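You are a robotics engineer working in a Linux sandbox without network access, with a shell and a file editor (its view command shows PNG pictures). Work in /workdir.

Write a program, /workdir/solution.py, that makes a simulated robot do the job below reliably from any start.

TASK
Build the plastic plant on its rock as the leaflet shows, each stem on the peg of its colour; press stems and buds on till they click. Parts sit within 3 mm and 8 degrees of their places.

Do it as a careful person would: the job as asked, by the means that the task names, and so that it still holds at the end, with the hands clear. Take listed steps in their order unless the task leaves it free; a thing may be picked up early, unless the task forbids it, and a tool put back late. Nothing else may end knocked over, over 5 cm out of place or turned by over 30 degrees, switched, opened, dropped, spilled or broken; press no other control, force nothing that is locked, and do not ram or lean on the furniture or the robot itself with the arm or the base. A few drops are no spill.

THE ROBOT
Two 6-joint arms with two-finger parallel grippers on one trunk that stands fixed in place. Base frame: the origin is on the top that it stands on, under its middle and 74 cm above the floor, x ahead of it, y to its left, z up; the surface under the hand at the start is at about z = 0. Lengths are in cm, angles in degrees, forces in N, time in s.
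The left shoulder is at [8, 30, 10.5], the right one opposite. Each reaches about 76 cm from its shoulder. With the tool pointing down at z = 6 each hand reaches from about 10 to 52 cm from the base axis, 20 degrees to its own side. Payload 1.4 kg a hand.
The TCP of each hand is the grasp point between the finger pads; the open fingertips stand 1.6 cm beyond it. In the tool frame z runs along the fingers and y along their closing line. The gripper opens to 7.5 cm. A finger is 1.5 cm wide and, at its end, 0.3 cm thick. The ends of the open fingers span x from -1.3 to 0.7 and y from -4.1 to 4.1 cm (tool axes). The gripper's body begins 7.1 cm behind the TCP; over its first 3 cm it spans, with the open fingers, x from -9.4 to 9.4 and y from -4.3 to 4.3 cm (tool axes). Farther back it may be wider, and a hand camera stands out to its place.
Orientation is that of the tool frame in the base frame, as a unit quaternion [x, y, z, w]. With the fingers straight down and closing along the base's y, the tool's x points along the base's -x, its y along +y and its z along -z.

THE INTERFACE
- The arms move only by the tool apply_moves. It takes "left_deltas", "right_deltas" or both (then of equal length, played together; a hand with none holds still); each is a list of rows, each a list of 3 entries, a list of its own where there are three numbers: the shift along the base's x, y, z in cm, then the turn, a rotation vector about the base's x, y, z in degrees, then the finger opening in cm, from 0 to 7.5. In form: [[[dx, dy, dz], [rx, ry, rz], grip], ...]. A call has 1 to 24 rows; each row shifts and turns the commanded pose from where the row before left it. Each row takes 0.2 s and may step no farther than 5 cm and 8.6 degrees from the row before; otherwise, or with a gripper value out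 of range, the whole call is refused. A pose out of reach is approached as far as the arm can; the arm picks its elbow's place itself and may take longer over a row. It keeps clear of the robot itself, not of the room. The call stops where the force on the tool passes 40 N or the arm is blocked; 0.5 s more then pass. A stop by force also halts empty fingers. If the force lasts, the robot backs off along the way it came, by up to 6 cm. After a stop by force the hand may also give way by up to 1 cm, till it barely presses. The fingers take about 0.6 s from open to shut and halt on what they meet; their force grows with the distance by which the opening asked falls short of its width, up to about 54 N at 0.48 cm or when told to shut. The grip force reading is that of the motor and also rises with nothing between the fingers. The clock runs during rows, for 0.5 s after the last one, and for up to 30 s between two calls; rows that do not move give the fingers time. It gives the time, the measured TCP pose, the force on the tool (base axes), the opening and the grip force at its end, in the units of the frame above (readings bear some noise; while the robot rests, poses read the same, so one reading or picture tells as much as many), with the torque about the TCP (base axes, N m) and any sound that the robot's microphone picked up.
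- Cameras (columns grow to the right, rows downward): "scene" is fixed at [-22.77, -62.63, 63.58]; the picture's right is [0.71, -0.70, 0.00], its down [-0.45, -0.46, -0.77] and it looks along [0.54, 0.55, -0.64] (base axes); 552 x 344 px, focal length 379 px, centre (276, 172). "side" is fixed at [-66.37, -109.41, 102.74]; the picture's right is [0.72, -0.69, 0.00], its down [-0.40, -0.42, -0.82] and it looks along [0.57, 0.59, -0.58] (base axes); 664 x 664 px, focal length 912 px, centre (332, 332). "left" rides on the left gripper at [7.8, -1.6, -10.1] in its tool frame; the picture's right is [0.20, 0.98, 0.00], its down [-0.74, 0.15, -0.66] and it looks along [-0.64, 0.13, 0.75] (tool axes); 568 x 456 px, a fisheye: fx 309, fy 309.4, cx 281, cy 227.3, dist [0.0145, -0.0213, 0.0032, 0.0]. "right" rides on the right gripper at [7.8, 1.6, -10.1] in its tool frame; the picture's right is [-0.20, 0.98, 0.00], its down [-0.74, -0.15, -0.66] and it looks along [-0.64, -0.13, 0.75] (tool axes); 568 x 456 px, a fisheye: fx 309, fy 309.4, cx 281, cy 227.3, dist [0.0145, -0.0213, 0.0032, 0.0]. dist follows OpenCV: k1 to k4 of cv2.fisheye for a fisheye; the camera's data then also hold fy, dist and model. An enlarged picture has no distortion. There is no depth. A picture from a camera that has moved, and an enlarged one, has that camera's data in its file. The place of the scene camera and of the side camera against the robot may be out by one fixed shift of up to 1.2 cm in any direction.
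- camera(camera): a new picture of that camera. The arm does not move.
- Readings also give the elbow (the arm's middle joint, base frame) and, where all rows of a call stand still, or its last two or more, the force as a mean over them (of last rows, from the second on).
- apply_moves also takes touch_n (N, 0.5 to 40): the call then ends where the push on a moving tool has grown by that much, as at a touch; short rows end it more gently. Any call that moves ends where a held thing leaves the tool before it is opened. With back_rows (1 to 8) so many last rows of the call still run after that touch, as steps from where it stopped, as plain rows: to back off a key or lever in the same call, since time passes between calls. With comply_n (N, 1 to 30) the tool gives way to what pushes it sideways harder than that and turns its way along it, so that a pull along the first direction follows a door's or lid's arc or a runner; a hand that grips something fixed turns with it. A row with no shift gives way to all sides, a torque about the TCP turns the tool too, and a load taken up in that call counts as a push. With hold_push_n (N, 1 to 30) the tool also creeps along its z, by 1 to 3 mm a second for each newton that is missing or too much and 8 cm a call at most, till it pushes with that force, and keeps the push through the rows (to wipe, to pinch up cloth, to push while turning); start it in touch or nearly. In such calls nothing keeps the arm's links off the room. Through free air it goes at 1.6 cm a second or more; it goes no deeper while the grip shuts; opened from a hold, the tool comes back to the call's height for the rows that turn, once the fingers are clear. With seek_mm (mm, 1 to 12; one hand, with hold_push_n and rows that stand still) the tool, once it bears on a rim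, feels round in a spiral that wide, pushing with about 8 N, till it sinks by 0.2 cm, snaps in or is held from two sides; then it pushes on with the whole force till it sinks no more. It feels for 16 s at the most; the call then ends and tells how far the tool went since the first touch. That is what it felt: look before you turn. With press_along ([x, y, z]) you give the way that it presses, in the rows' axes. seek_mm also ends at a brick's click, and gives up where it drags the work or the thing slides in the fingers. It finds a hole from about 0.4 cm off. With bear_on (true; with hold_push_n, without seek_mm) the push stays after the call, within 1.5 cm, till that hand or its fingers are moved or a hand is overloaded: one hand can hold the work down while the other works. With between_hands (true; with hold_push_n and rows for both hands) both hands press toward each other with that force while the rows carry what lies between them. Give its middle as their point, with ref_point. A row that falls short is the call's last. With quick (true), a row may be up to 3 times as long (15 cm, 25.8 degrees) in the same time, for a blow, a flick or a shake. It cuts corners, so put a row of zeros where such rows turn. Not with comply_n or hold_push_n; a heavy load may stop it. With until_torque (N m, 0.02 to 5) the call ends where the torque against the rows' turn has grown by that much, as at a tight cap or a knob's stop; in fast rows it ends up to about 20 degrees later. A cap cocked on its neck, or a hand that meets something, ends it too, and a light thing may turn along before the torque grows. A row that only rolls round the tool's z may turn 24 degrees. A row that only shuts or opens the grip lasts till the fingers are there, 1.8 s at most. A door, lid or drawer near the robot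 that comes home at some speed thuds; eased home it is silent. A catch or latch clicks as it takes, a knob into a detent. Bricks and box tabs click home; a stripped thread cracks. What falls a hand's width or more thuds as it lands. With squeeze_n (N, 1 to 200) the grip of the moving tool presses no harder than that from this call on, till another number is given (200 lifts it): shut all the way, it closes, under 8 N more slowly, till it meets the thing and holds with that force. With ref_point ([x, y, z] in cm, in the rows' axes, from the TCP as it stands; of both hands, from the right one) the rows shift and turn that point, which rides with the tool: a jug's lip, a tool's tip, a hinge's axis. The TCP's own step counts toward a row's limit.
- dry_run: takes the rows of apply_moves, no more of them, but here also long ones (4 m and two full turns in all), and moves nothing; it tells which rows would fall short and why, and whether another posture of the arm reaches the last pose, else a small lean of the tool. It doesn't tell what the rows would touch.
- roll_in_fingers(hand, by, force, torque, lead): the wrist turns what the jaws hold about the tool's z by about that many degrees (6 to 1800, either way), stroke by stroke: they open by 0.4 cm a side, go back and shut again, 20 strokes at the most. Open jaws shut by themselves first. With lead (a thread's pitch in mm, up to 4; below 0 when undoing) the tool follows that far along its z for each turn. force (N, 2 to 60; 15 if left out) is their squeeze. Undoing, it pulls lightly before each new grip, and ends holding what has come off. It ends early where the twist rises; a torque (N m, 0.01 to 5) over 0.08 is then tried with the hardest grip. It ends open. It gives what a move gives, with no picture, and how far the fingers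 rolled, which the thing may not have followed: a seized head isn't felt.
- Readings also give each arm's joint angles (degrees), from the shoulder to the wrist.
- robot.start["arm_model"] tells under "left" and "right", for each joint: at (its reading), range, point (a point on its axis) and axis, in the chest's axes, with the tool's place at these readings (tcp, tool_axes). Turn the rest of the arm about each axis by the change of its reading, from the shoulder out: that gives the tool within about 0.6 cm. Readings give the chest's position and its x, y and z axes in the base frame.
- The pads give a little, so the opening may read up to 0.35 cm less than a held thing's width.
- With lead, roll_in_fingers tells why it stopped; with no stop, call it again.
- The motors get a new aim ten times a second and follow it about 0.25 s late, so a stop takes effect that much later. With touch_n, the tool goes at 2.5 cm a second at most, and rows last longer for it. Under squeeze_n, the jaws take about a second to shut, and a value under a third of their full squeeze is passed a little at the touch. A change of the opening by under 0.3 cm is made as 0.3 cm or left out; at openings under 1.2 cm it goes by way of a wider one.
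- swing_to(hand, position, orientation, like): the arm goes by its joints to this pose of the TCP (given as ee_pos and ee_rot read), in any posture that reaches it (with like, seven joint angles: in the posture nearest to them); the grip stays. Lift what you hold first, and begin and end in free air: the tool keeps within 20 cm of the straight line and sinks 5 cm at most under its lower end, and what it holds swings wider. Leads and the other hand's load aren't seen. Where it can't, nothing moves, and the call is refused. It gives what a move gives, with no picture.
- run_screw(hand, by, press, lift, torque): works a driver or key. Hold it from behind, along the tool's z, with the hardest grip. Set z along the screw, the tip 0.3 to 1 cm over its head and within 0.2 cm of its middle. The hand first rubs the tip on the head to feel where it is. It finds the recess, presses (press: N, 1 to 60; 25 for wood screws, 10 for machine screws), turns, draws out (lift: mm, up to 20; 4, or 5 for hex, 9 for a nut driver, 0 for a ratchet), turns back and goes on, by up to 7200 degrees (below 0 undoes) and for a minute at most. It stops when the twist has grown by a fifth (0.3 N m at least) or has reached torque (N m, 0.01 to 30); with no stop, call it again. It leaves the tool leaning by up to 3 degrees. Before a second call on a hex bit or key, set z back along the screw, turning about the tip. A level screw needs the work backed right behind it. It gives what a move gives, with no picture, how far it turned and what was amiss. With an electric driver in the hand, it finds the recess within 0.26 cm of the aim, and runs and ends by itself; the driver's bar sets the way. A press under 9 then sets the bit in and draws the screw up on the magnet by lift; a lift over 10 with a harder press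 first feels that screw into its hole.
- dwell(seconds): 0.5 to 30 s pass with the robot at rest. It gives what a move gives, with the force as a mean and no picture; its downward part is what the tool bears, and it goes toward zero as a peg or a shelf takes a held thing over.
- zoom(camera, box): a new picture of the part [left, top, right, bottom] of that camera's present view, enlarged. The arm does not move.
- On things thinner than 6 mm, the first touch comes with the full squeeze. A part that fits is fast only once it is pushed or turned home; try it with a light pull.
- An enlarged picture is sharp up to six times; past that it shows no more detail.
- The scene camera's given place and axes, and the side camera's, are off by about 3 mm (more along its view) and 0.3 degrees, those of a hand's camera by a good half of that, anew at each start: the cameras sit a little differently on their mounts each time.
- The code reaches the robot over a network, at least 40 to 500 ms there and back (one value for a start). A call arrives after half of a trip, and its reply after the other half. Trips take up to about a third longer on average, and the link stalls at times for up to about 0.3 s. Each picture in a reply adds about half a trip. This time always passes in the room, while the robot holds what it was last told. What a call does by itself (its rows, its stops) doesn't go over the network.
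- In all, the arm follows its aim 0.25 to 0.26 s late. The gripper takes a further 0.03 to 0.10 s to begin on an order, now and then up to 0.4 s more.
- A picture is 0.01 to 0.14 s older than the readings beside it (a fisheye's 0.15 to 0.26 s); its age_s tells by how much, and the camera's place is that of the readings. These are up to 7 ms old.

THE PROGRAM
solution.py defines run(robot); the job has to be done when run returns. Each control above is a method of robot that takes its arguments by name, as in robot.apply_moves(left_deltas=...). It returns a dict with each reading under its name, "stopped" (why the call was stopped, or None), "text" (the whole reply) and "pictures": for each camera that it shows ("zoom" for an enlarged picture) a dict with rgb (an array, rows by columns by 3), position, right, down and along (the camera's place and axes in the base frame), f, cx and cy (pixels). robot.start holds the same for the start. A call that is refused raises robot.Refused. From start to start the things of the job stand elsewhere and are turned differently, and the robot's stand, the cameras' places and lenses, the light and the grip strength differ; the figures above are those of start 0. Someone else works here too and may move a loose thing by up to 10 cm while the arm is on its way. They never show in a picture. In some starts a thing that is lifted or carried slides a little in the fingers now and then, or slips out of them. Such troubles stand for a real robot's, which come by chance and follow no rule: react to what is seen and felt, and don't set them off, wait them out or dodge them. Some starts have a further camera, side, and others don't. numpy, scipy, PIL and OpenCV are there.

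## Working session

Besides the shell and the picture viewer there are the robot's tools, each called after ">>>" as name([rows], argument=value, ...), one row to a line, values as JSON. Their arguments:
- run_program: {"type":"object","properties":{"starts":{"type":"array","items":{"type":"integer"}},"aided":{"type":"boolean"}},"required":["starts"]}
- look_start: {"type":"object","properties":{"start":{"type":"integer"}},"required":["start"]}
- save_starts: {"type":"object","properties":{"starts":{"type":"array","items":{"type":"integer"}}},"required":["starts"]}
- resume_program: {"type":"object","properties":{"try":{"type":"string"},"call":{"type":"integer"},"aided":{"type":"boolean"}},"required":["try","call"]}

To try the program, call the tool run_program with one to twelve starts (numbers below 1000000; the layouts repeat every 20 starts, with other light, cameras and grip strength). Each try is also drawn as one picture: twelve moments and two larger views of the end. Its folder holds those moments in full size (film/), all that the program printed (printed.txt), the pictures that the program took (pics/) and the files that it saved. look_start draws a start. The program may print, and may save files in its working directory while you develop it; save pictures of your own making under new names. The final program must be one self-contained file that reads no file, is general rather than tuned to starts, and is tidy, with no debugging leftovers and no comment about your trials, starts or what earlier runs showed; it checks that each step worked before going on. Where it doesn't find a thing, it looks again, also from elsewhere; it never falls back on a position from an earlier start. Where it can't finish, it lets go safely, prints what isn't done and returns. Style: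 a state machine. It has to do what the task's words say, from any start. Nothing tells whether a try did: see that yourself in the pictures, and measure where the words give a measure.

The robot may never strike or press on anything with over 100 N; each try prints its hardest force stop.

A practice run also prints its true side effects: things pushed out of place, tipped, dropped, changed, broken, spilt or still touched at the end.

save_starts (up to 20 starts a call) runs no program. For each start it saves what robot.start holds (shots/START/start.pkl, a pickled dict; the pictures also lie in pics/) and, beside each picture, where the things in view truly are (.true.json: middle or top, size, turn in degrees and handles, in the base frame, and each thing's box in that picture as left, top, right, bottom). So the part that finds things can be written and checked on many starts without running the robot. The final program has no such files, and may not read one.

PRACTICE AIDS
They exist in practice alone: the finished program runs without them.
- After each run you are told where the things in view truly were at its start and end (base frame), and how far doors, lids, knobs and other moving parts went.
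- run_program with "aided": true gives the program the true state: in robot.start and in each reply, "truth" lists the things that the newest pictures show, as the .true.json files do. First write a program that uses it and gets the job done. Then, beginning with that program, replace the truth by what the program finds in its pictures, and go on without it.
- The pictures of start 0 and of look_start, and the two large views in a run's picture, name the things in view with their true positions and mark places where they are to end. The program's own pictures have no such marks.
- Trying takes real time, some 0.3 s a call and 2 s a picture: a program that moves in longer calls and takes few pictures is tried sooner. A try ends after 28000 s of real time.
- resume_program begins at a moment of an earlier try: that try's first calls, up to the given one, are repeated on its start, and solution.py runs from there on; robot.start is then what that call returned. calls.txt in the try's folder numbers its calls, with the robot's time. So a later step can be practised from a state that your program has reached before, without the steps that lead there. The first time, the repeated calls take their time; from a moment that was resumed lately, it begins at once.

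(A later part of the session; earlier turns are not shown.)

```bash
cd /workdir && ls && cat b.sh && cat src/a_head.py
```

```text
b.sh
dev
pics
runs
shots
solution.py
src
start0
tmp
#!/bin/bash
cd /workdir; cat src/a_head.py src/b_vision.py src/c_arm.py "$@" dev/dbg.py > solution.py; python3 -c "import solution"
"""Builds the plastic plant on its rock.

One hand carries a part while the other one watches from the side. Outline models of the parts
are fitted to both hand cameras' pictures, and the part is steered until its hole is over its
peg or stem. Lengths are in cm, angles in degrees, forces in N.
"""
from dataclasses import dataclass

import cv2
import numpy as np
from scipy.spatial import cKDTree
from scipy.spatial.transform import Rotation

# --------------------------------------------------------------------------------------------
# Geometry

UP = np.array([0.0, 0.0, 1.0])
norm = np.linalg.norm


def unit(v):
    return v / (norm(v, axis=-1, keepdims=True) + 1e-12)


def turn(axis, angle):
    """Rotation matrix about the base's x (0), y (1) or z (2)."""
    c, s = np.cos(np.radians(angle)), np.sin(np.radians(angle))
    i, j = (axis + 1) % 3, (axis + 2) % 3
    matrix = np.eye(3)
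    matrix[i, i], matrix[i, j], matrix[j, i], matrix[j, j] = c, -s, s, c
    return matrix


def rotation(vector):
    return Rotation.from_rotvec(vector, degrees=True).as_matrix()


def rotation_vector(matrix):
    return Rotation.from_matrix(matrix).as_rotvec(degrees=True)


def angle_between(a, b):
    return np.degrees(np.arctan2(norm(np.cross(a, b)), a @ b))


def swing(a, b):
    """The shortest rotation that takes direction a to direction b."""
    axis = np.cross(a, b)
    return rotation(unit(axis if norm(axis) > 1e-9 else np.roll(a, 1)) * angle_between(a, b))


def bearing(v):
    return np.degrees(np.arctan2(v[1], v[0]))


def wrap(angle, period=360.0):
    return (angle + period / 2) % period - period / 2


def leaning(yaw, pitch):
    """Tool orientation with the fingers tipped from straight down toward the bearing yaw."""
    return turn(2, yaw) @ turn(1, -pitch) @ np.diag([-1.0, 1.0, -1.0])


class Pose:
    def __init__(self, p, R=None):
        self.p = np.array(p, float)
        self.R = np.eye(3) if R is None else np.array(R, float)

    def __matmul__(self, other):
        if isinstance(other, Pose):
            return Pose(self.R @ other.p + self.p, self.R @ other.R)
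        return np.asarray(other, float) @ self.R.T + self.p

    @property
    def axis(self):
        return self.R[:, 2]

    def inverse(self):
        return Pose(-self.R.T @ self.p, self.R.T)

    def shifted(self, by):
        return Pose(self.p + by, self.R)

    def turned(self, matrix, about=None):
        about = self.p if about is None else about
        return Pose(about + matrix @ (self.p - about), matrix @ self.R)

    def along(self, distance):
        return self.p + self.axis * distance


class Shape:
    """A union of convex pieces, each given by its corners."""

    def __init__(self, *pieces):
        self.pieces = pieces
        self.corners = np.concatenate(pieces)
        self.starts = np.cumsum([0] + [len(piece) for piece in pieces])


def lathe(*profile, sides=24):
    """Corners of a convex solid of revolution from (radius, height) pairs."""
    a = np.linspace(0, 2 * np.pi, sides, endpoint=False)
    return np.concatenate([np.c_[r * np.cos(a), r * np.sin(a), np.full(sides, z)]
                           for r, z in profile])


# --------------------------------------------------------------------------------------------
# The kit. Every part has its origin at the mouth of its hole and its z along the hole.

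PLANT = {  # stem colour: its rings from the bottom up, and its bud
    "white": (("green", "red", "yellow"), "orange"),
    "black": (("green", "teal", "teal", "red", "yellow"), "purple"),
    "brown": (("green", "green", "teal", "teal", "red", "yellow"), "pink"),
}
HUB_HEIGHT = 1.8
SOCKET_HEIGHT = 1.8
HOLE_DEPTH = 0.9
PEG_HEIGHT = 0.95
PEG_SPACING = 7.0
ROD_RADIUS = 0.2
ROCK_TOP = 2.8
TRAY_FLOOR = 0.4
STEM_LENGTH = {colour: SOCKET_HEIGHT + HUB_HEIGHT * len(rings) + HOLE_DEPTH
               for colour, (rings, _) in PLANT.items()}
HUES = {"green": (122, 24), "teal": (170, 20), "red": (2, 14), "yellow": (47, 14),
        "purple": (265, 25), "pink": (334, 15), "orange": (24, 12), "brown": (18, 13)}


def blade(length, width):
    """Flat outline of a leaf that points along x."""
    steps = ((0.0, 0.25), (0.32, 0.8), (0.62, 1.0), (0.86, 0.6), (1.0, 0.07))
    return np.array([[t * length, side * w * width / 2] for t, w in steps for side in (1, -1)])


def ring_shape(count, slope, blades):
    hub = lathe((0.59, 0), (0.635, 0.05), (0.635, HUB_HEIGHT - 0.05), (0.59, HUB_HEIGHT))
    leaves = [np.array([[x + 0.55, y, 0.15 + slope * x + face]
                        for x, y in flat for face in (-0.012, 0.012)]) for flat in blades]
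    return Shape(hub, *[leaf @ turn(2, 360 / count * i).T for i in range(count) for leaf in leaves])


def frond():
    blades = [blade(2.33, 0.22)]
    for i, length in enumerate((0.6, 0.74, 0.8, 0.78, 0.69, 0.52)):
        for side in (1, -1):
            blades.append(blade(length, 0.18) @ turn(2, side * 65)[:2, :2].T + [0.53 + 0.278 * i, 0])
    return blades


def rod_piece(bottom, top):
    return lathe((ROD_RADIUS, bottom), (ROD_RADIUS, top - 0.06), (0.14, top), sides=16)


SOCKET = lathe((0.7, 0), (0.7, SOCKET_HEIGHT))
DISC = lathe((1.35, -0.02), (1.35, 0), sides=40)
PEG = Shape(DISC, lathe((0.3, 0), (0.3, PEG_HEIGHT - 0.11), (0.2, PEG_HEIGHT)))
BUD = Shape(lathe((0.62, 0), (0.62, 1.3)),
            lathe((0.68, 1.27), (0.865, 1.49), (0.97, 1.95), (0.8, 2.52), (0.38, 3.02)))


@dataclass
class Kind:
    form: str
    colour: str
    shape: Shape
    radius: float       # of the whole part
    height: float
    grip_height: float  # where the fingers take it
    grip_width: float
    period: float = 0.0  # turn after which it looks the same; 0 for round parts


def ring_kind(colour, count, slope, blades):
    shape = ring_shape(count, slope, blades)
    return Kind("ring", colour, shape, shape.corners[:, 0].max(), HUB_HEIGHT, 1.4, 1.27, 360 / count)


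KINDS = {kind.colour: kind for kind in (
    ring_kind("green", 6, 0.245, [blade(2.52, 1.34)]),
    ring_kind("teal", 6, 0.26, frond()),
    ring_kind("red", 7, 0.32, [blade(1.92, 0.82)]),
    ring_kind("yellow", 8, 0.41, [blade(1.55, 0.54)]),
    *(Kind("bud", bud, BUD, 1.0, 3.05, 1.95, 1.95) for _, bud in PLANT.values()),
    *(Kind("stem", colour, Shape(SOCKET, rod_piece(SOCKET_HEIGHT, length)), 0.7, length,
           max(3.6, length - 6.0), 2 * ROD_RADIUS) for colour, length in STEM_LENGTH.items()))}
```

```bash
cd /workdir && cat src/b_vision.py src/c_arm.py
```

```text
# --------------------------------------------------------------------------------------------
# Pictures

def sample(image, pixels):
    """Bilinear look-up; zero outside the picture."""
    flat = pixels.reshape(-1, 2).astype(np.float32)
    padded = np.concatenate([flat, np.zeros((-len(flat) % 1024, 2), np.float32)])
    values = cv2.remap(image, padded.reshape(-1, 1024, 2), None, cv2.INTER_LINEAR)
    depth = image.shape[2:]
    return values.reshape((-1,) + depth)[:len(flat)].reshape(pixels.shape[:-1] + depth)


def ramp(value, low, high):
    return np.clip((value - low) / (high - low), 0, 1)


def blur(image, sigma):
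    return cv2.GaussianBlur(image, (0, 0), sigma)


class Lens:
    """A camera's place and projection."""

    def __init__(self, picture, pose):
        self.pose = pose
        self.f = np.array([picture["f"], picture.get("fy", picture["f"])], float)
        self.centre = np.array([picture["cx"], picture["cy"]], float)
        self.bend = picture["dist"] if picture.get("model") == "fisheye" else None
        self.size = np.array(picture["rgb"].shape[1::-1])

    def stretch(self, angle):
        return 1 + sum(k * angle ** (2 * i + 2) for i, k in enumerate(self.bend))

    def project(self, points):
        local = (np.asarray(points, float) - self.pose.p) @ self.pose.R
        if self.bend is None:
            return self.centre + self.f * local[..., :2] / np.maximum(local[..., 2:], 0.5)
        angle = np.arctan2(norm(local[..., :2], axis=-1, keepdims=True), local[..., 2:])
        return self.centre + self.f * unit(local[..., :2]) * angle * self.stretch(np.minimum(angle, 1.3))

    def ray(self, pixels):
        flat = (np.asarray(pixels, float) - self.centre) / self.f
        if self.bend is None:
            return unit(np.concatenate([flat, np.ones_like(flat[..., :1])], -1) @ self.pose.R.T)
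        radius = angle = norm(flat, axis=-1, keepdims=True)
        for _ in range(5):
            angle = radius / self.stretch(angle)
        return np.concatenate([unit(flat) * np.sin(angle), np.cos(angle)], -1) @ self.pose.R.T

    def scale(self, point):
        """Pixels per cm at this point."""
        across = unit(np.cross(point - self.pose.p, self.pose.R[:, 1]))
        return norm(self.project(point + 0.1 * across) - self.project(point)) / 0.1

    def shows(self, pixels, margin=4):
        return ((pixels > margin) & (pixels < self.size - 1 - margin)).all(-1)


def picture_pose(picture):
    return Pose(picture["position"], np.array([picture[k] for k in ("right", "down", "along")]).T)


class View(Lens):
    """A picture with its camera, and the colours and edges in it."""

    def __init__(self, picture, pose):
        super().__init__(picture, pose)
        smooth = blur(picture["rgb"].astype(np.float32), 0.8)
        self.hsv = cv2.cvtColor(smooth / 255, cv2.COLOR_RGB2HSV)
        self.log = np.log(smooth + 25)
        self.grain = max(0.04, 3.5 * np.median(norm(self.log[:, 2:] - self.log[:, :-2], axis=-1)))
        self.tints = {}

    def tint(self, colour):
        """How much each pixel looks like a part of this colour, from 0 to 1."""
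        if colour not in self.tints:
            hue, saturation, value = cv2.split(self.hsv)
            if colour == "black":
                like = ramp(value, 0.38, 0.24) * ramp(saturation * value, 0.09, 0.05)
            elif colour == "white":
                like = ramp(value, 0.25, 0.4) * ramp(saturation, 0.26, 0.16)
            else:
                middle, width = HUES[colour]
                least = 0.2 if colour in ("green", "teal", "purple") else 0.33
                like = (ramp(abs(wrap(hue - middle)), width + 3, width - 3)
                        * ramp(saturation, least, least + 0.2) * ramp(value, 0.03, 0.08))
            self.tints[colour] = like.astype(np.float32)
        return self.tints[colour]

    def border(self, colour, pixels, normals):
        """How much each place looks like the border of a part, the normal pointing out of it."""
        step = norm(sample(self.log, pixels + 1.2 * normals)
                    - sample(self.log, pixels - 1.2 * normals), axis=-1)
        edge = step ** 2 / (step ** 2 + self.grain ** 2) * (0.6 + 0.4 * ramp(step, 0, 0.6))
        tint = self.tint(colour)
        inside, outside = sample(tint, pixels - 2 * normals), sample(tint, pixels + 2 * normals)
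        if colour == "white":
            return edge * (0.1 + 0.9 * inside)
        return edge * (0.05 * (1 - outside) + 0.95 * inside * (1 - 0.9 * outside))

    def silhouette(self, shape, pose):
        """The filled silhouette, and the corner numbers that each edge of a piece runs between."""
        pixels = self.project(pose @ shape.corners).astype(np.float32)
        mask = np.zeros(self.size[::-1], np.uint8)
        edges = []
        for first, end in zip(shape.starts, shape.starts[1:]):
            hull = cv2.convexHull(pixels[first:end], returnPoints=False)[:, 0] + first
            cv2.fillConvexPoly(mask, np.round(pixels[hull] * 16).astype(np.int32), 255, 8, 4)
            edges.append(np.c_[hull, np.roll(hull, -1)])
        return mask, np.concatenate(edges), pixels

    def outline(self, shape, pose, hidden=None, spacing=3.0):
        """Points on the visible outline (in the shape's frame) and their normals in the picture."""
        mask, edges, pixels = self.silhouette(shape, pose)
        runs = pixels[edges[:, 1]] - pixels[edges[:, 0]]
        lengths = norm(runs, axis=1)
        ends = np.cumsum(lengths)
        marks = np.arange(spacing / 2, ends[-1], max(spacing, ends[-1] / 1500))
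        which = np.searchsorted(ends, marks)
        share = ((ends[which] - marks) / lengths[which])[:, None]
        points = shape.corners[edges[which, 0]] * share + shape.corners[edges[which, 1]] * (1 - share)
        normals = unit(runs[which] @ [[0, -1], [1, 0]])
        pixels = self.project(pose @ points)
        free = self.shows(pixels) & (sample(mask, pixels + 2 * normals) < 100)
        if hidden is not None:
            free &= sample(self.silhouette(hidden, pose)[0], pixels) < 100
        return points[free], normals[free]


@dataclass
class Match:
    pose: Pose
    quality: float  # share of the outline that the picture bears out


def shortlist(view, shape, colour, guesses, reach, hidden, count):
    """Slides each guess over the picture; returns the poses where the outline fits best."""
    scale = view.scale(guesses[0].p)
    cell = max(1.0, 0.07 * scale)
    gx, gy = cv2.Sobel(view.log, -1, 1, 0) / 4, cv2.Sobel(view.log, -1, 0, 1) / 4
    xx, yy, xy = (gx * gx).sum(-1), (gy * gy).sum(-1), (gx * gy).sum(-1)
    tint = view.tint(colour)
    weight = cv2.dilate(tint, np.ones((5, 5))) / (xx + yy + view.grain ** 2)
    contrast = 0.5 if colour == "white" else 3.0
    features = np.dstack([(xx - yy) * weight, 2 * xy * weight,
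                          cv2.Sobel(tint, -1, 1, 0) * contrast / 4, cv2.Sobel(tint, -1, 0, 1) * contrast / 4])
    features = blur(cv2.resize(features.astype(np.float32), None, fx=1 / cell, fy=1 / cell,
                               interpolation=cv2.INTER_AREA), 1.0)
    span = int(reach * scale / cell) + 1
    padded = cv2.copyMakeBorder(features, span, span + 2, span, span + 2, cv2.BORDER_CONSTANT)
    shifts = np.stack(np.meshgrid(*[np.arange(-span, span + 1)] * 2), -1)
    nearness = 1 - 0.25 * (norm(shifts, axis=-1) / span) ** 2
    found = []
    for guess in guesses:
        points, normals = view.outline(shape, guess, hidden)
        if len(points) < 8:
            continue
        cells = np.round((view.project(guess @ points) + 0.5) / cell - 0.5).astype(int)
        (left, top), (width, height) = cells.min(0), np.ptp(cells, axis=0) + 1
        nx, ny = normals.T
        template = np.zeros((height, width, 4), np.float32)
        np.add.at(template, (cells[:, 1] - top, cells[:, 0] - left),
                  np.c_[nx * nx - ny * ny, 2 * nx * ny, -nx, -ny] / len(points))
        window = padded[top:top + height + 2 * span, left:left + width + 2 * span]
        score = cv2.matchTemplate(window, template, cv2.TM_CCORR) * nearness
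        for _ in range(2):
            _, best, _, spot = cv2.minMaxLoc(score)
            cv2.circle(score, spot, 4, 0, -1)
            middle = guess @ points.mean(0)
            moved = view.ray(view.project(middle) + shifts[spot[1], spot[0]] * cell)
            found.append((best, guess.shifted(view.pose.p + moved * norm(middle - view.pose.p) - middle)))
    return [pose for _, pose in sorted(found, key=lambda entry: -entry[0])[:count]]


def refine(view, shape, colour, guess, spread, hidden):
    """Pulls the outline onto the borders near it. spread: the guess's doubt in cm and degrees."""
    stiffness = np.diag(np.repeat(spread, 3) ** -2.0)
    pose, moved, quality = guess, np.zeros(6), 0.0
    for sigma in np.geomspace(max(1.5, 0.09 * view.scale(guess.p)), 1.2, 4):
        points, normals = view.outline(shape, pose, hidden)
        if len(points) < 8:
            return Match(guess, 0.0)
        probes = np.linspace(-2.5 * sigma, 2.5 * sigma, int(4 * sigma) + 7)
        window = np.exp(-0.5 * (probes / sigma) ** 2) * (probes[1] - probes[0])
        for _ in range(5):
            world = pose @ points
            pixels = view.project(world)
            pull = np.stack([((view.project(world + 0.01 * e) - pixels) * normals).sum(1) / 0.01
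                             for e in np.eye(3)], 1)
            jacobian = np.c_[pull, np.radians(np.cross(world - pose.p, pull))]
            evidence = view.border(colour, pixels[:, None] + probes[:, None] * normals[:, None],
                                   normals[:, None])
            votes = evidence ** 2 * window
            total = votes.sum(1) + 1e-9
            weights = total / (total + 0.15) / (2 * sigma) ** 2
            step = 1.3 * np.linalg.solve(jacobian.T * weights @ jacobian + stiffness,
                                         jacobian.T * weights @ (votes @ probes / total) - stiffness @ moved)
            moved += step
            pose = pose.turned(rotation(step[3:])).shifted(step[:3])
        quality = ramp(evidence[:, abs(probes) < 1.6].max(1), 0.08, 0.4).mean()
    return Match(pose, float(quality))


def match(view, shape, colour, guesses, reach, spread=(0.7, 3.0), hidden=None, tries=3):
    """The best fit of a shape within reach (cm across the view) of any of the guessed poses."""
    matches = [refine(view, shape, colour, pose, spread, hidden)
               for pose in shortlist(view, shape, colour, guesses, reach, hidden, tries)]
    return max(matches, key=lambda m: m.quality, default=Match(guesses[0], 0.0))


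def spun(pose, span, step=4.0):
    """The pose turned about its own axis by every step within the span."""
    return [pose.turned(rotation(pose.axis * a)) for a in np.arange(-span / 2, span / 2 + 0.1, step)]


def rocked(view, pose, span, step=1.5):
    """The pose turned about the line of sight by every step within the span."""
    sight = unit(pose.p - view.pose.p)
    return [pose.turned(rotation(sight * a)) for a in np.arange(-span / 2, span / 2 + 0.1, step)]


# --------------------------------------------------------------------------------------------
# The arms

SHOULDER, ELBOW, WRIST_PITCH, WRIST_YAW = 1, 2, 3, 4
JOINT_LIMITS = np.array([[-148, 173], [-88, 118], [2, 175], [-88, 88], [2, 178], [-118, 118]], float)
DEAD_BAND = np.array([0.4, 0.85, 1.0, 0.95, 0.85, 0.8])    # by this a moving joint trails its aim
JOINT_STIFFNESS = np.radians([80, 80, 80, 10, 10, 10])     # N m per degree
UPPER_ARM, FOREARM, WRIST_LINK = 26.4, np.array([24.5, 0, 6.0]), 7.4
WRIST_TO_TCP = np.array([4.4, 0, 16.63])
FLANGE = turn(1, 90)


class Trouble(Exception):
    """A step did not go as it should."""


class Arm:
    """Kinematics and state of one arm. joints = motor readings + learned zero offsets."""

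    def __init__(self, side, reading):
        self.side = side
        self.sign = 1 if side == "right" else -1
        self.base = np.array(reading["chest position"]) + [6.0, -30.0 * self.sign, 0.0]
        self.offsets = np.zeros(6)
        self.read(reading)
        self.aim = self.motors.copy()
        self.opening = min(7.5, self.width)
        self.picture = reading["pictures"][side]
        self.mount = self.tool.inverse() @ picture_pose(self.picture)
        # Zero offsets turn the tool by degrees, but together they shift it only a little.
        shift = self.jacobian(self.solve(Pose(self.base + [30, 0, -4], leaning(0, 10))))[:3]
        self.doubt = np.linalg.inv(np.eye(6) / 2.0 ** 2 + shift.T @ shift / 0.3 ** 2)

    def read(self, reading):
        tool = Pose(reading[self.side + "_ee_pos"],
                    Rotation.from_quat(reading[self.side + "_ee_rot"]).as_matrix())
        self.motors = self.inverse(tool)[0]
        self.width = reading[self.side + "_gripper_width"]
        self.force = np.array(reading.get(self.side + "_mean force", reading[self.side + "_force"]))

    @property
    def joints(self):
        return self.motors + self.offsets

    @property
    def tool(self):
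        return self.forward(self.joints)

    def chain(self, q):
        """The tool's pose, and a point on each joint's axis with that axis."""
        plane = turn(2, self.sign * q[0])
        shoulder = self.base + plane @ [2.0, 0, 0]
        elbow = shoulder + plane @ turn(1, q[1]) @ [0, 0, UPPER_ARM]
        wrist = elbow + plane @ turn(1, q[1] + q[2] - 90) @ FOREARM
        link = plane @ turn(1, q[1] + q[2] + q[3] - 90)
        hand = wrist + link[:, 0] * WRIST_LINK
        yawed = link @ turn(2, self.sign * (90 - q[4]))
        R = yawed @ turn(0, self.sign * q[5]) @ FLANGE
        axes = [self.sign * UP, *[plane[:, 1]] * 3, -self.sign * link[:, 2], self.sign * yawed[:, 0]]
        return (Pose(hand + R @ WRIST_TO_TCP, R),
                np.array([self.base, shoulder, elbow, wrist, hand, hand]), np.array(axes))

    def forward(self, q):
        return self.chain(q)[0]

    def jacobian(self, q, point=None):
        """Shift of a point that rides with the tool, and the tool's turn, per degree of each joint."""
        tool, places, axes = self.chain(q)
        return np.r_[np.radians(np.cross(axes, (tool.p if point is None else point) - places)).T, axes.T]

    def inverse(self, tool):
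        """Joint angles for a pose of the tool, and the cosine of the elbow's bend."""
        hand = tool.p - tool.R @ WRIST_TO_TCP - self.base
        heading = bearing(hand)
        R = turn(2, -heading) @ tool.R @ FLANGE.T
        pitch = bearing([R[0, 0], -R[2, 0]])
        R = turn(1, -pitch) @ R
        yaw = bearing(R[:, 0])
        roll = bearing((turn(2, -yaw) @ R)[1:, 1])
        out = norm(hand[:2]) - 2.0 - WRIST_LINK * np.cos(np.radians(pitch))
        rise = hand[2] + WRIST_LINK * np.sin(np.radians(pitch))
        fore = norm(FOREARM)
        cosine = (out ** 2 + rise ** 2 - UPPER_ARM ** 2 - fore ** 2) / (2 * UPPER_ARM * fore)
        bend = np.arccos(np.clip(cosine, -1, 1))
        shoulder = bearing([rise, out]) - bearing([UPPER_ARM + fore * np.cos(bend), fore * np.sin(bend)])
        elbow = np.degrees(bend) + bearing(FOREARM[::2])
        return np.array([self.sign * heading, shoulder, elbow, pitch - shoulder - elbow + 90,
                         90 - self.sign * yaw, self.sign * roll]), cosine

    def solve(self, tool, margin=3.0):
        """Joint angles for a pose of the tool; None where it is out of reach."""
        q, cosine = self.inverse(tool)
        motors = q - self.offsets
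        within = (motors > JOINT_LIMITS[:, 0] + margin) & (motors < JOINT_LIMITS[:, 1] - margin)
        return q if abs(cosine) < 0.93 and within.all() else None

    def level(self, seen_up, doubt=0.7):
        """Learns the zero offsets from the axis of a thing that stands upright."""
        sensitivity = self.jacobian(self.joints)[3:5]
        error = rotation_vector(swing(seen_up, UP))[:2]
        gain = self.doubt @ sensitivity.T @ np.linalg.inv(
            sensitivity @ self.doubt @ sensitivity.T + np.eye(2) * doubt ** 2)
        self.offsets = self.offsets + gain @ error
        self.doubt = self.doubt - gain @ sensitivity @ self.doubt

    def lens(self):
        return Lens(self.picture, self.tool @ self.mount)

    def aims_along(self, waypoints, stride):
        """Motor aims, row by row, that lead through these joint angles in spite of the friction."""
        here, lead = self.motors, self.aim - self.motors
        aims, last = [], self.aim
        for q in waypoints:
            goal = q - self.offsets
            lead = np.where(abs(goal - here) > 0.04, np.sign(goal - here) * DEAD_BAND, lead)
            a, b = self.forward(last), self.forward(goal + lead)
            rows = int(max(norm(b.p - a.p) / stride, abs(goal + lead - last).sum() / 7.5)) + 1
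            if rows > 1:
                aims += [here + lead + (goal - here) * k / rows for k in range(1, rows)]
            here, last = goal, goal + lead
            aims.append(last)
        return aims

    def rows_for(self, aims):
        """Rows for apply_moves; the arm's aim then is the last of these."""
        rows = []
        for aim in aims:
            a, b = self.forward(self.aim), self.forward(aim)
            rows.append([(b.p - a.p).tolist(), rotation_vector(b.R @ a.R.T).tolist(), self.opening])
            self.aim = aim
        return rows


class Rig:
    """The robot: both arms and their cameras."""

    def __init__(self, robot):
        self.robot = robot
        self.arms = [Arm(side, robot.start) for side in ("left", "right")]
        self.clicked = False

    def other(self, arm):
        return self.arms[arm is self.arms[0]]

    def send(self, aims, rest=1, **options):
        """Plays rows of motor aims ({arm: [aim, ...]}), then rests for some rows."""
        count = max(len(rows) for rows in aims.values()) + rest
        aims = {arm: rows + [rows[-1] if rows else arm.aim] * (count - len(rows))
                for arm, rows in aims.items()}
        for first in range(0, count, 24):
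            reply = self.robot.apply_moves(**options, **{
                arm.side + "_deltas": arm.rows_for(rows[first:first + 24]) for arm, rows in aims.items()})
            for arm in self.arms:
                arm.read(reply)
            self.clicked |= "click" in reply["text"]
            if reply["stopped"]:
                for arm in aims:
                    arm.aim = arm.motors.copy()
                raise Trouble("the arm was stopped: " + str(reply["stopped"]))

    def move(self, paths, stride=3.0, **options):
        """Moves through joint angles ({arm: [q, ...]})."""
        self.send({arm: arm.aims_along(path, stride) for arm, path in paths.items()}, **options)

    def glide(self, arm, goal, stride=1.0):
        """Moves the tool along a straight line."""
        start = arm.tool
        spin = rotation_vector(goal.R @ start.R.T)
        count = int(max(norm(goal.p - start.p) / stride, norm(spin) / 4)) + 1
        path = [arm.solve(start.turned(rotation(spin * t)).shifted((goal.p - start.p) * t), 0.0)
                for t in np.arange(1, count + 1) / count]
        if any(q is None for q in path):
            raise Trouble("the pose is out of reach")
        self.move({arm: path})

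    def settle(self, arm, goal, tolerance):
        """Takes out what friction has left of the way to a pose."""
        for _ in range(3):
            if norm(goal.p - arm.tool.p) < tolerance:
                return
            self.glide(arm, goal)

    def grip(self, arm, opening, squeeze=200):
        arm.opening = float(opening)
        self.send({arm: []}, rest=4, squeeze_n=squeeze)

    def look(self, arm, point=None, radius=None):
        """A picture from the hand's camera; enlarged to this radius round a point, if given."""
        if point is None:
            picture = self.robot.camera(camera=arm.side)["pictures"][arm.side]
        else:
            lens = arm.lens()
            half = np.clip(radius * lens.scale(point), 38, lens.size.min() / 2 - 1)
            middle = np.clip(lens.project(point), half, lens.size - half)
            box = [int(v) for v in np.r_[middle - half, middle + half]]
            picture = self.robot.zoom(camera=arm.side, box=box)["pictures"]["zoom"]
        return View(picture, arm.tool @ arm.mount)
```

```bash
cd /workdir && cat dev/x1.py dev/dbg.py dev/m2.py
```

```text
def held_frame(kind,theta):
    """pose of the part in the tool frame"""
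    R=leaning(0,theta).T
    return Pose(np.array([0.05,0,1.0 if kind.form=='ring' else 0.6])-R[:,2]*kind.grip_height,R)
def watch_q(arm,target,el,dist=25,dyaw=0):
    yaw=bearing(target-arm.base)+dyaw; R=leaning(yaw,90-el-26)
    d=turn(2,yaw)@turn(1,el)@[1,0,0]; return arm.solve(Pose(target-d*dist-R@arm.mount.p,R))
def pick(rig,arm,kind,pos,theta,yaw=None,squeeze=200):
    yaw=bearing(pos-arm.base) if yaw is None else yaw
    H=held_frame(kind,theta); part=Pose(pos,turn(2,yaw)); tool=part@H.inverse()
    arm.opening=kind.grip_width+(2.2 if kind.form=='stem' else 1.0)
    back=-tool.axis*3.0 if kind.form!='stem' else turn(2,yaw)@[-3.5,0,1.0]
    rig.move({arm:[arm.solve(tool.shifted(back+[0,0,8 if kind.form!='stem' else 3])),arm.solve(tool.shifted(back))]},rest=2)
    v=rig.look(arm,part.along(min(kind.height/2,2.5)),kind.radius+1.5 if kind.form!='stem' else 4)
    m=match(v,kind.shape,kind.colour,spun(part,kind.period) if kind.period else rocked(v,part,6),2.0)
    print('seen',kind.colour,m.pose.p,m.pose.axis,m.quality)
    if kind.form=='ring':
        rel=arm.tool.inverse()@m.pose; arm.level(m.pose.axis); m.pose=arm.tool@rel; print('  offsets',arm.offsets,m.pose.p,m.pose.axis)
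    part=Pose(m.pose.p,turn(2,yaw)); tool=part@H.inverse()
    return m.pose,tool,back
def take(rig,arm,kind,seen,tool,back,squeeze=200):
    rig.glide(arm,tool.shifted(back*.6)); rig.glide(arm,tool); print(' err',arm.tool.p-tool.p); rig.settle(arm,tool,.1); print(' err',arm.tool.p-tool.p)
    rig.grip(arm,0,squeeze); print('width',arm.width)
    held=arm.tool.inverse()@seen
    rig.glide(arm,arm.tool.shifted(UP*3))
    g=arm.tool@held; v=rig.look(arm,g.along(min(kind.height/2,1.5)),kind.radius+.7 if kind.form!='stem' else 3)
    m=match(v,kind.shape,kind.colour,spun(g,8) if kind.period else rocked(v,g,9),0.7,(.3,3))
    h2=arm.tool.inverse()@m.pose; print('held',held.p,held.axis,'->',h2.p,h2.axis,m.quality,'width',arm.width)
    return h2
def offset(views,parts,targets):
    A=[];b=[];N=[];T=[]
    for i,(v,m,t) in enumerate(zip(views,parts,targets)):
        r=unit(t.p-v.pose.p); n=unit(np.cross(r,t.axis)); A.append(n); b.append(n@(t.p-m.p)); N.append(np.cross(m.axis,n)); T.append(-np.degrees(n@m.axis))
        if i: w=np.cross(n,r); A.append(w); b.append(w@(t.p-m.p))
    return np.linalg.solve(A,b),np.linalg.solve(N+[parts[0].axis],T+[0])
def align(rig,arm,eye,kind,held,tshape,tcol,tpose,tip,gap=.35,rounds=8):
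    obs_t=own_t=tpose; reach=1.5; delta=np.zeros(3)
    for it in range(rounds):
        g=arm.tool@held; rad=max(kind.radius+.4,2.4)
        v1=rig.look(arm,g.p,rad); v2=rig.look(eye,g.p+delta,rad+(1.0 if it==0 else 0))
        m1=match(v1,kind.shape,kind.colour,[g] if kind.period else rocked(v1,g,3),.4,(.2,2)); held=arm.tool.inverse()@m1.pose
        g2=m1.pose.shifted(delta)
        m2=match(v2,kind.shape,kind.colour,spun(g2,8) if kind.period else rocked(v2,g2,6),reach,(.7,2)); delta=m2.pose.p-m1.pose.p
        t1=match(v1,tshape,tcol,rocked(v1,own_t,3),reach,(.5,1.5)); t2=match(v2,tshape,tcol,rocked(v2,obs_t,6),reach,(.5,1.5)); obs_t=t2.pose; reach=.6
        tips=[Pose(t.pose.along(tip),t.pose.R) for t in(t1,t2)]
        D,w=offset([v1,v2],[m1.pose,m2.pose],tips); own_t=Pose(m1.pose.p+D-UP*tip)
        J=arm.jacobian(arm.joints,m1.pose.p); dq=np.linalg.solve(J[:3,[3,4,1]],D); land=J[:3,[3,4]]@dq[:2]
        print(it,'D',D,'w',w,'land',land,'q',np.round([m1.quality,m2.quality,t1.quality,t2.quality],2),'held',held.p,'delta',delta)
        if norm(D[:2])>.35 or norm(w)>1.8 or not .15<-D[2]<.7:
            goal=arm.tool.turned(rotation(w),m1.pose.p).shifted(D+UP*gap); rig.glide(arm,goal); print('   coarse err',arm.tool.p-goal.p)
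        elif norm(land)>.04:
            q=arm.joints.copy(); q[3:5]+=dq[:2]; q0=arm.joints; rig.move({arm:[q]}); print('   fine',dq[:2],arm.joints-q0)
        else: return held,dq[2],J,(v2,m2.pose,tips[1])
    raise Trouble('no alignment')
def run(robot):
    rig=Rig(robot); L,R=rig.arms
    rig.move({a:[a.solve(Pose([32,-29*a.sign,16],leaning(0,20)))] for a in rig.arms})
    pick(rig,R,KINDS['yellow'],np.array([33.8,-14.7,.4]),22)
    rig.glide(R,R.tool.shifted(UP*8),3)
    pick(rig,L,KINDS['green'],np.array([27,18.8,.4]),22)
    rig.glide(L,L.tool.shifted(UP*8),3)
    peg=Pose([33,-5,2.8]); k=KINDS['white']
    rig.move({L:[watch_q(L,peg.p,20)]}); L.opening=7.5
    held=take(rig,R,k,*pick(rig,R,k,np.array([46,-22.7,.4]),22))
    yaw=bearing(peg.p-R.base); goal=Pose(peg.along(2.0),turn(2,yaw))@held_frame(k,22).inverse()
    rig.move({R:[R.solve(R.tool.shifted([-6,0,3])),R.solve(goal.shifted(UP*2)),R.solve(goal)]},rest=2)
    held,d1,J,(v2,m2,tip)=align(rig,R,L,k,held,PEG,'white',peg,PEG_HEIGHT)
    print('ALIGNED',R.tool.p,R.force)
    q=R.joints.copy(); q[1]+=d1+.3/-J[2,1]; z0=R.tool.p.copy()
    rig.move({R:[q]},stride=.3,rest=3); print('down',R.tool.p-z0,R.force,R.aim-R.motors)
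    v=rig.look(L,m2.p,2.4); m=match(v,k.shape,'white',[m2],1,(.2,2)); print('depth',tip.p-m.pose.p)
    q0=R.motors.copy(); a0=R.aim.copy(); J=R.jacobian(R.joints,(R.tool@held).p)
    for F in (3,6,9,12,15,18,21,24,27):
        rig.send({R:[a0+R.motors-q0+np.degrees(J[:3].T@[0,0,-F])/100/JOINT_STIFFNESS]},rest=3); print(F,R.tool.p-z0,R.force,R.motors-q0,R.width)
        if rig.clicked: break
    v=rig.look(L,m2.p,2.4); m=match(v,k.shape,'white',[m2],1.5,(.2,2)); print('depth',tip.p-m.pose.p,m.pose.axis)
    rig.send({R:[(R.aim+R.motors)/2,R.motors.copy()]},rest=2); print(R.tool.p-z0,R.force)
    rig.grip(R,2.5); rig.glide(R,R.tool.shifted(turn(2,yaw)@[-4,0,2]))
    v=rig.look(L,m2.along(2),4); m=match(v,k.shape,'white',[m2],1.5,(.2,2)); print('depth',tip.p-m.pose.p,m.pose.axis)

# ---------------- development only ----------------
import pickle, os, time
np.set_printoptions(precision=2,suppress=True,linewidth=200)
LOG=[]; _n=[0]
def _draw(view,shape,pose,hidden,col):
    pts,_=view.outline(shape,pose,hidden,2.0)
    if len(pts):
        u=np.round(view.project(pose@pts)).astype(int); view.dbg[u[:,1],u[:,0]]=col
_vinit=View.__init__
def _vi(self,picture,pose):
    _vinit(self,picture,pose); self.dbg=picture['rgb'].copy(); _n[0]+=1; self.n=_n[0]
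    self.meta={k:(v if k!='rgb' else v.shape) for k,v in picture.items()}
    os.makedirs('v',exist_ok=True); cv2.imwrite(f'v/raw_{self.n:03d}.png',picture['rgb'][...,::-1])
View.__init__=_vi
_match=match
def match(view,shape,colour,guesses,reach,spread=(0.7,3.0),hidden=None,tries=3):
    m=_match(view,shape,colour,guesses,reach,spread,hidden,tries)
    _draw(view,shape,m.pose,hidden,(255,0,255) if colour not in('purple','pink','red') else (0,255,0))
    view.k=getattr(view,'k',0)+1
    if view.k<8: cv2.putText(view.dbg,f'{view.n} {colour} {m.quality:.2f}',(3,16*view.k),0,.55,(255,255,0),1)
    cv2.imwrite(f'v/fit_{view.n:03d}.jpg',view.dbg[...,::-1],[1,92])
    P=lambda p:(p.p,p.R)
    LOG.append(dict(n=view.n,meta=view.meta,cam=P(view.pose),colour=colour,pieces=shape.pieces if len(shape.pieces)<5 else None,guesses=[P(g) for g in guesses],reach=reach,spread=spread,hidden=hidden.pieces if hidden else None,pose=P(m.pose),q=m.quality))
    return m
_send=Rig.send
_SKIP=('left_','right_','chest','t:')
def _wrap_robot(robot):
    am=robot.apply_moves
    def f(**kw):
        r=am(**kw); ex=[l for l in r['text'].split('\n') if not(l.startswith(_SKIP) or 'joints allow' in l) and l.strip()]
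        if ex or r['stopped']: print('   >>',r['t'],r['stopped'],ex)
        return r
    class W:
        def __getattr__(s,k): return f if k=='apply_moves' else getattr(robot,k)
    return W()
_run=run
def run(robot):
    t=time.time()
    try: _run(_wrap_robot(robot))
    finally:
        pickle.dump(LOG,open('fits.pkl','wb')); print('real time',round(time.time()-t),'cpu',round(time.process_time()))
import sys,glob,cv2,numpy as np,os
# usage: m2.py RUNDIR-prefix list-or-range [cols] [size] [raw]
run=sorted(glob.glob(f'/workdir/runs/{sys.argv[1]}*'))[-1]
ns=[]
for t in sys.argv[2].split(','):
    a=t.split('-'); ns+=list(range(int(a[0]),int(a[-1])+1))
cols=int(sys.argv[3]) if len(sys.argv)>3 else 4; S=int(sys.argv[4]) if len(sys.argv)>4 else 420
ims=[]
for n in ns:
    fs=[f for f in ([f'{run}/v/fit_{n:03d}.jpg'] if len(sys.argv)<6 else [])+[f'{run}/v/raw_{n:03d}.png'] if os.path.exists(f)]
    if not fs: continue
    im=cv2.imread(fs[0]); s=S/max(im.shape[:2]); im=cv2.resize(im,None,fx=s,fy=s,interpolation=cv2.INTER_AREA)
    o=np.zeros((S,S,3),np.uint8); o[:im.shape[0],:im.shape[1]]=im[:S,:S]
    if 'raw' in fs[0]: cv2.putText(o,str(n),(3,14),0,.5,(0,255,255),1)
    ims.append(o)
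while len(ims)%cols: ims.append(ims[0]*0)
cv2.imwrite('/workdir/tmp/m.png',np.vstack([np.hstack(ims[i:i+cols]) for i in range(0,len(ims),cols)]))
```

>>> run_program(starts=[2])

```text
start 2: the program crashed; ended at 63 s after 43 calls; force stops 0; side effects: stem short is still touched; picture: runs/012_start2/film.png
truly, at the start (base frame, cm): cast rock base middle [33.0, 2.0, 1.4], turned -90.0 degrees; broad green leaf ring middle [45.0, 18.8, 1.3], turned 90.0 degrees; feathery teal leaf ring middle [45.0, 26.7, 1.3], turned 113.0 degrees; feathery teal leaf ring middle [36.0, 26.7, 1.3], turned 136.0 degrees; red leaf ring middle [33.7, -22.7, 1.3], turned 159.0 degrees; small yellow leaf ring middle [33.8, -30.7, 1.3], turned -178.0 degrees; broad green leaf ring middle [36.0, 34.6, 1.3], turned 101.0 degrees; broad green leaf ring middle [36.0, 18.8, 1.3], turned 124.0 degrees; feathery teal leaf ring middle [27.0, 34.6, 1.3], turned 147.0 degrees; feathery teal leaf ring middle [27.0, 26.7, 1.3], turned 170.0 degrees; red leaf ring middle [15.5, -33.1, 0.9], turned -100.0 degrees; small yellow leaf ring middle [33.8, -14.7, 1.3], turned -144.0 degrees; broad green leaf ring middle [27.0, 18.8, 1.3], turned 112.0 degrees; red leaf ring middle [26.6, -14.6, 1.3], turned 135.0 degrees; small yellow leaf ring middle [26.7, -22.7, 1.3], turned 158.0 degrees; black plant stem middle [46.0, -30.7, 6.3], turned -90.0 degrees
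truly, at the end (base frame, cm): cast rock base middle [33.0, 2.0, 1.4], turned -90.0 degrees; broad green leaf ring middle [45.0, 18.8, 1.3], turned 90.0 degrees; feathery teal leaf ring middle [45.0, 26.7, 1.3], turned 113.0 degrees; feathery teal leaf ring middle [36.0, 26.7, 1.3], turned 136.0 degrees; red leaf ring middle [33.7, -22.8, 1.3], turned 159.0 degrees; small yellow leaf ring middle [33.8, -30.8, 1.3], turned -178.0 degrees; broad green leaf ring middle [36.0, 34.6, 1.3], turned 101.0 degrees; broad green leaf ring middle [36.0, 18.8, 1.3], turned 124.0 degrees; feathery teal leaf ring middle [27.0, 34.6, 1.3], turned 147.0 degrees; feathery teal leaf ring middle [27.0, 26.7, 1.3], turned 170.0 degrees; red leaf ring middle [15.5, -33.1, 0.9], turned -100.0 degrees; small yellow leaf ring middle [33.9, -14.8, 1.3], turned -144.0 degrees; broad green leaf ring middle [27.0, 18.8, 1.3], turned 112.0 degrees; red leaf ring middle [26.7, -14.7, 1.3], turned 135.0 degrees; small yellow leaf ring middle [26.7, -22.8, 1.3], turned 158.0 degrees; black plant stem middle [46.0, -30.9, 6.3], turned -90.0 degrees
0.  1.]
seen green [26.96 19.1   0.31] [ 0.   -0.03  1.  ] 0.9717544317245483
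  offsets [-0.7  -0.56  0.52 -0.69 -1.22  0.52] [26.97 18.84  0.31] [ 0.   -0.01  1.  ]
seen white [ 46.28 -22.96   0.21] [-0.08  0.    1.  ] 0.9949954748153687
 err [-0.14 -0.07  0.04]
 err [-0.19  0.1   0.02]
width 0.32
held [ 1.23 -0.29  4.04] [-0.3   0.02 -0.96] -> [ 1.23 -0.21  3.9 ] [-0.3   0.02 -0.95] 0.49332305788993835 width 0.32
0 D [-0.38 -0.63 -1.28] w [-0.99  1.34  0.  ] land [-0.23 -0.5  -0.1 ] q [0.73 0.42 1.   1.  ] held [ 1.21 -0.22  3.97] delta [ 0.42  0.44 -0.53]
   coarse err [-0.23 -0.14 -0.13]
1 D [-0.09 -0.17 -0.07] w [-2.07  2.96  0.02] land [-0.09 -0.16 -0.03] q [0.71 0.37 0.8  1.  ] held [ 1.21 -0.22  3.95] delta [ 1.06  0.4  -0.84]
   coarse err [-0.13 -0.14 -0.05]
2 D [ 0.45  0.38 -0.95] w [-0.79  1.28  0.01] land [0.59 0.52 0.07] q [0.71 0.46 0.8  1.  ] held [ 1.21 -0.21  3.94] delta [ 0.9  -0.06 -0.31]
   coarse err [-0.2  -0.15 -0.24]
3 D [ 0.63  0.44 -0.16] w [ 4.64 -6.31 -0.06] land [0.67 0.47 0.05] q [0.69 0.36 0.86 1.  ] held [ 1.21 -0.21  3.94] delta [ 1.23 -1.32 -0.67]
   coarse err [-0.24 -0.16 -0.51]
4 D [0.72 0.66 0.15] w [ 0.66 -1.26 -0.02] land [0.73 0.66 0.17] q [0.7  0.78 0.8  1.  ] held [ 1.2  -0.22  3.95] delta [-0.33 -0.26  0.01]
   coarse err [-0.62 -0.53 -0.53]
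5 D [0.73 0.65 0.15] w [ 1.18 -1.12  0.02] land [0.73 0.65 0.17] q [0.69 0.81 0.8  1.  ] held [ 1.21 -0.21  3.94] delta [-0.36 -0.22  0.08]
   coarse err [-0.55 -0.65 -0.48]
6 D [0.72 0.65 0.15] w [ 1.36 -1.19  0.03] land [0.73 0.65 0.16] q [0.69 0.78 0.81 0.99] held [ 1.21 -0.21  3.95] delta [-0.46 -0.18  0.06]
   coarse err [-0.61 -0.56 -0.49]
7 D [0.72 0.65 0.15] w [ 1.22 -1.    0.02] land [0.73 0.65 0.16] q [0.7 0.8 0.8 1. ] held [ 1.2  -0.22  3.95] delta [-0.47 -0.18  0.06]
   coarse err [-0.64 -0.57 -0.49]
real time 60 cpu 5
Traceback (most recent call last):
  File "solution.py", line 728, in run
    try: _run(_wrap_robot(robot))
         ~~~~^^^^^^^^^^^^^^^^^^^^
  File "solution.py", line 676, in run
    held,d1,J,(v2,m2,tip)=align(rig,R,L,k,held,PEG,'white',peg,PEG_HEIGHT)
                          ~~~~~^^^^^^^^^^^^^^^^^^^^^^^^^^^^^^^^^^^^^^^^^^^
  File "solution.py", line 663, in align
    raise Trouble('no alignment')
<run_path>.Trouble: no alignment
```

```bash
cd /workdir && head -12 runs/012_start2/printed.txt && python3 dev/m2.py 012 1-12 4 420
```

```text
seen yellow [ 33.92 -14.55   0.27] [ 0.01 -0.    1.  ] 0.9778945446014404
  offsets [ 0.15 -0.14  0.13 -0.18  0.27 -0.12] [ 33.96 -14.56   0.29] [ 0. -0.  1.]
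seen green [26.96 19.1   0.31] [ 0.   -0.03  1.  ] 0.9717544317245483
  offsets [-0.7  -0.56  0.52 -0.69 -1.22  0.52] [26.97 18.84  0.31] [ 0.   -0.01  1.  ]
seen white [ 46.28 -22.96   0.21] [-0.08  0.    1.  ] 0.9949954748153687
 err [-0.14 -0.07  0.04]
 err [-0.19  0.1   0.02]
width 0.32
held [ 1.23 -0.29  4.04] [-0.3   0.02 -0.96] -> [ 1.23 -0.21  3.9 ] [-0.3   0.02 -0.95] 0.49332305788993835 width 0.32
0 D [-0.38 -0.63 -1.28] w [-0.99  1.34  0.  ] land [-0.23 -0.5  -0.1 ] q [0.73 0.42 1.   1.  ] held [ 1.21 -0.22  3.97] delta [ 0.42  0.44 -0.53]
   coarse err [-0.23 -0.14 -0.13]
1 D [-0.09 -0.17 -0.07] w [-2.07  2.96  0.02] land [-0.09 -0.16 -0.03] q [0.71 0.37 0.8  1.  ] held [ 1.21 -0.22  3.95] delta [ 1.06  0.4  -0.84]
```

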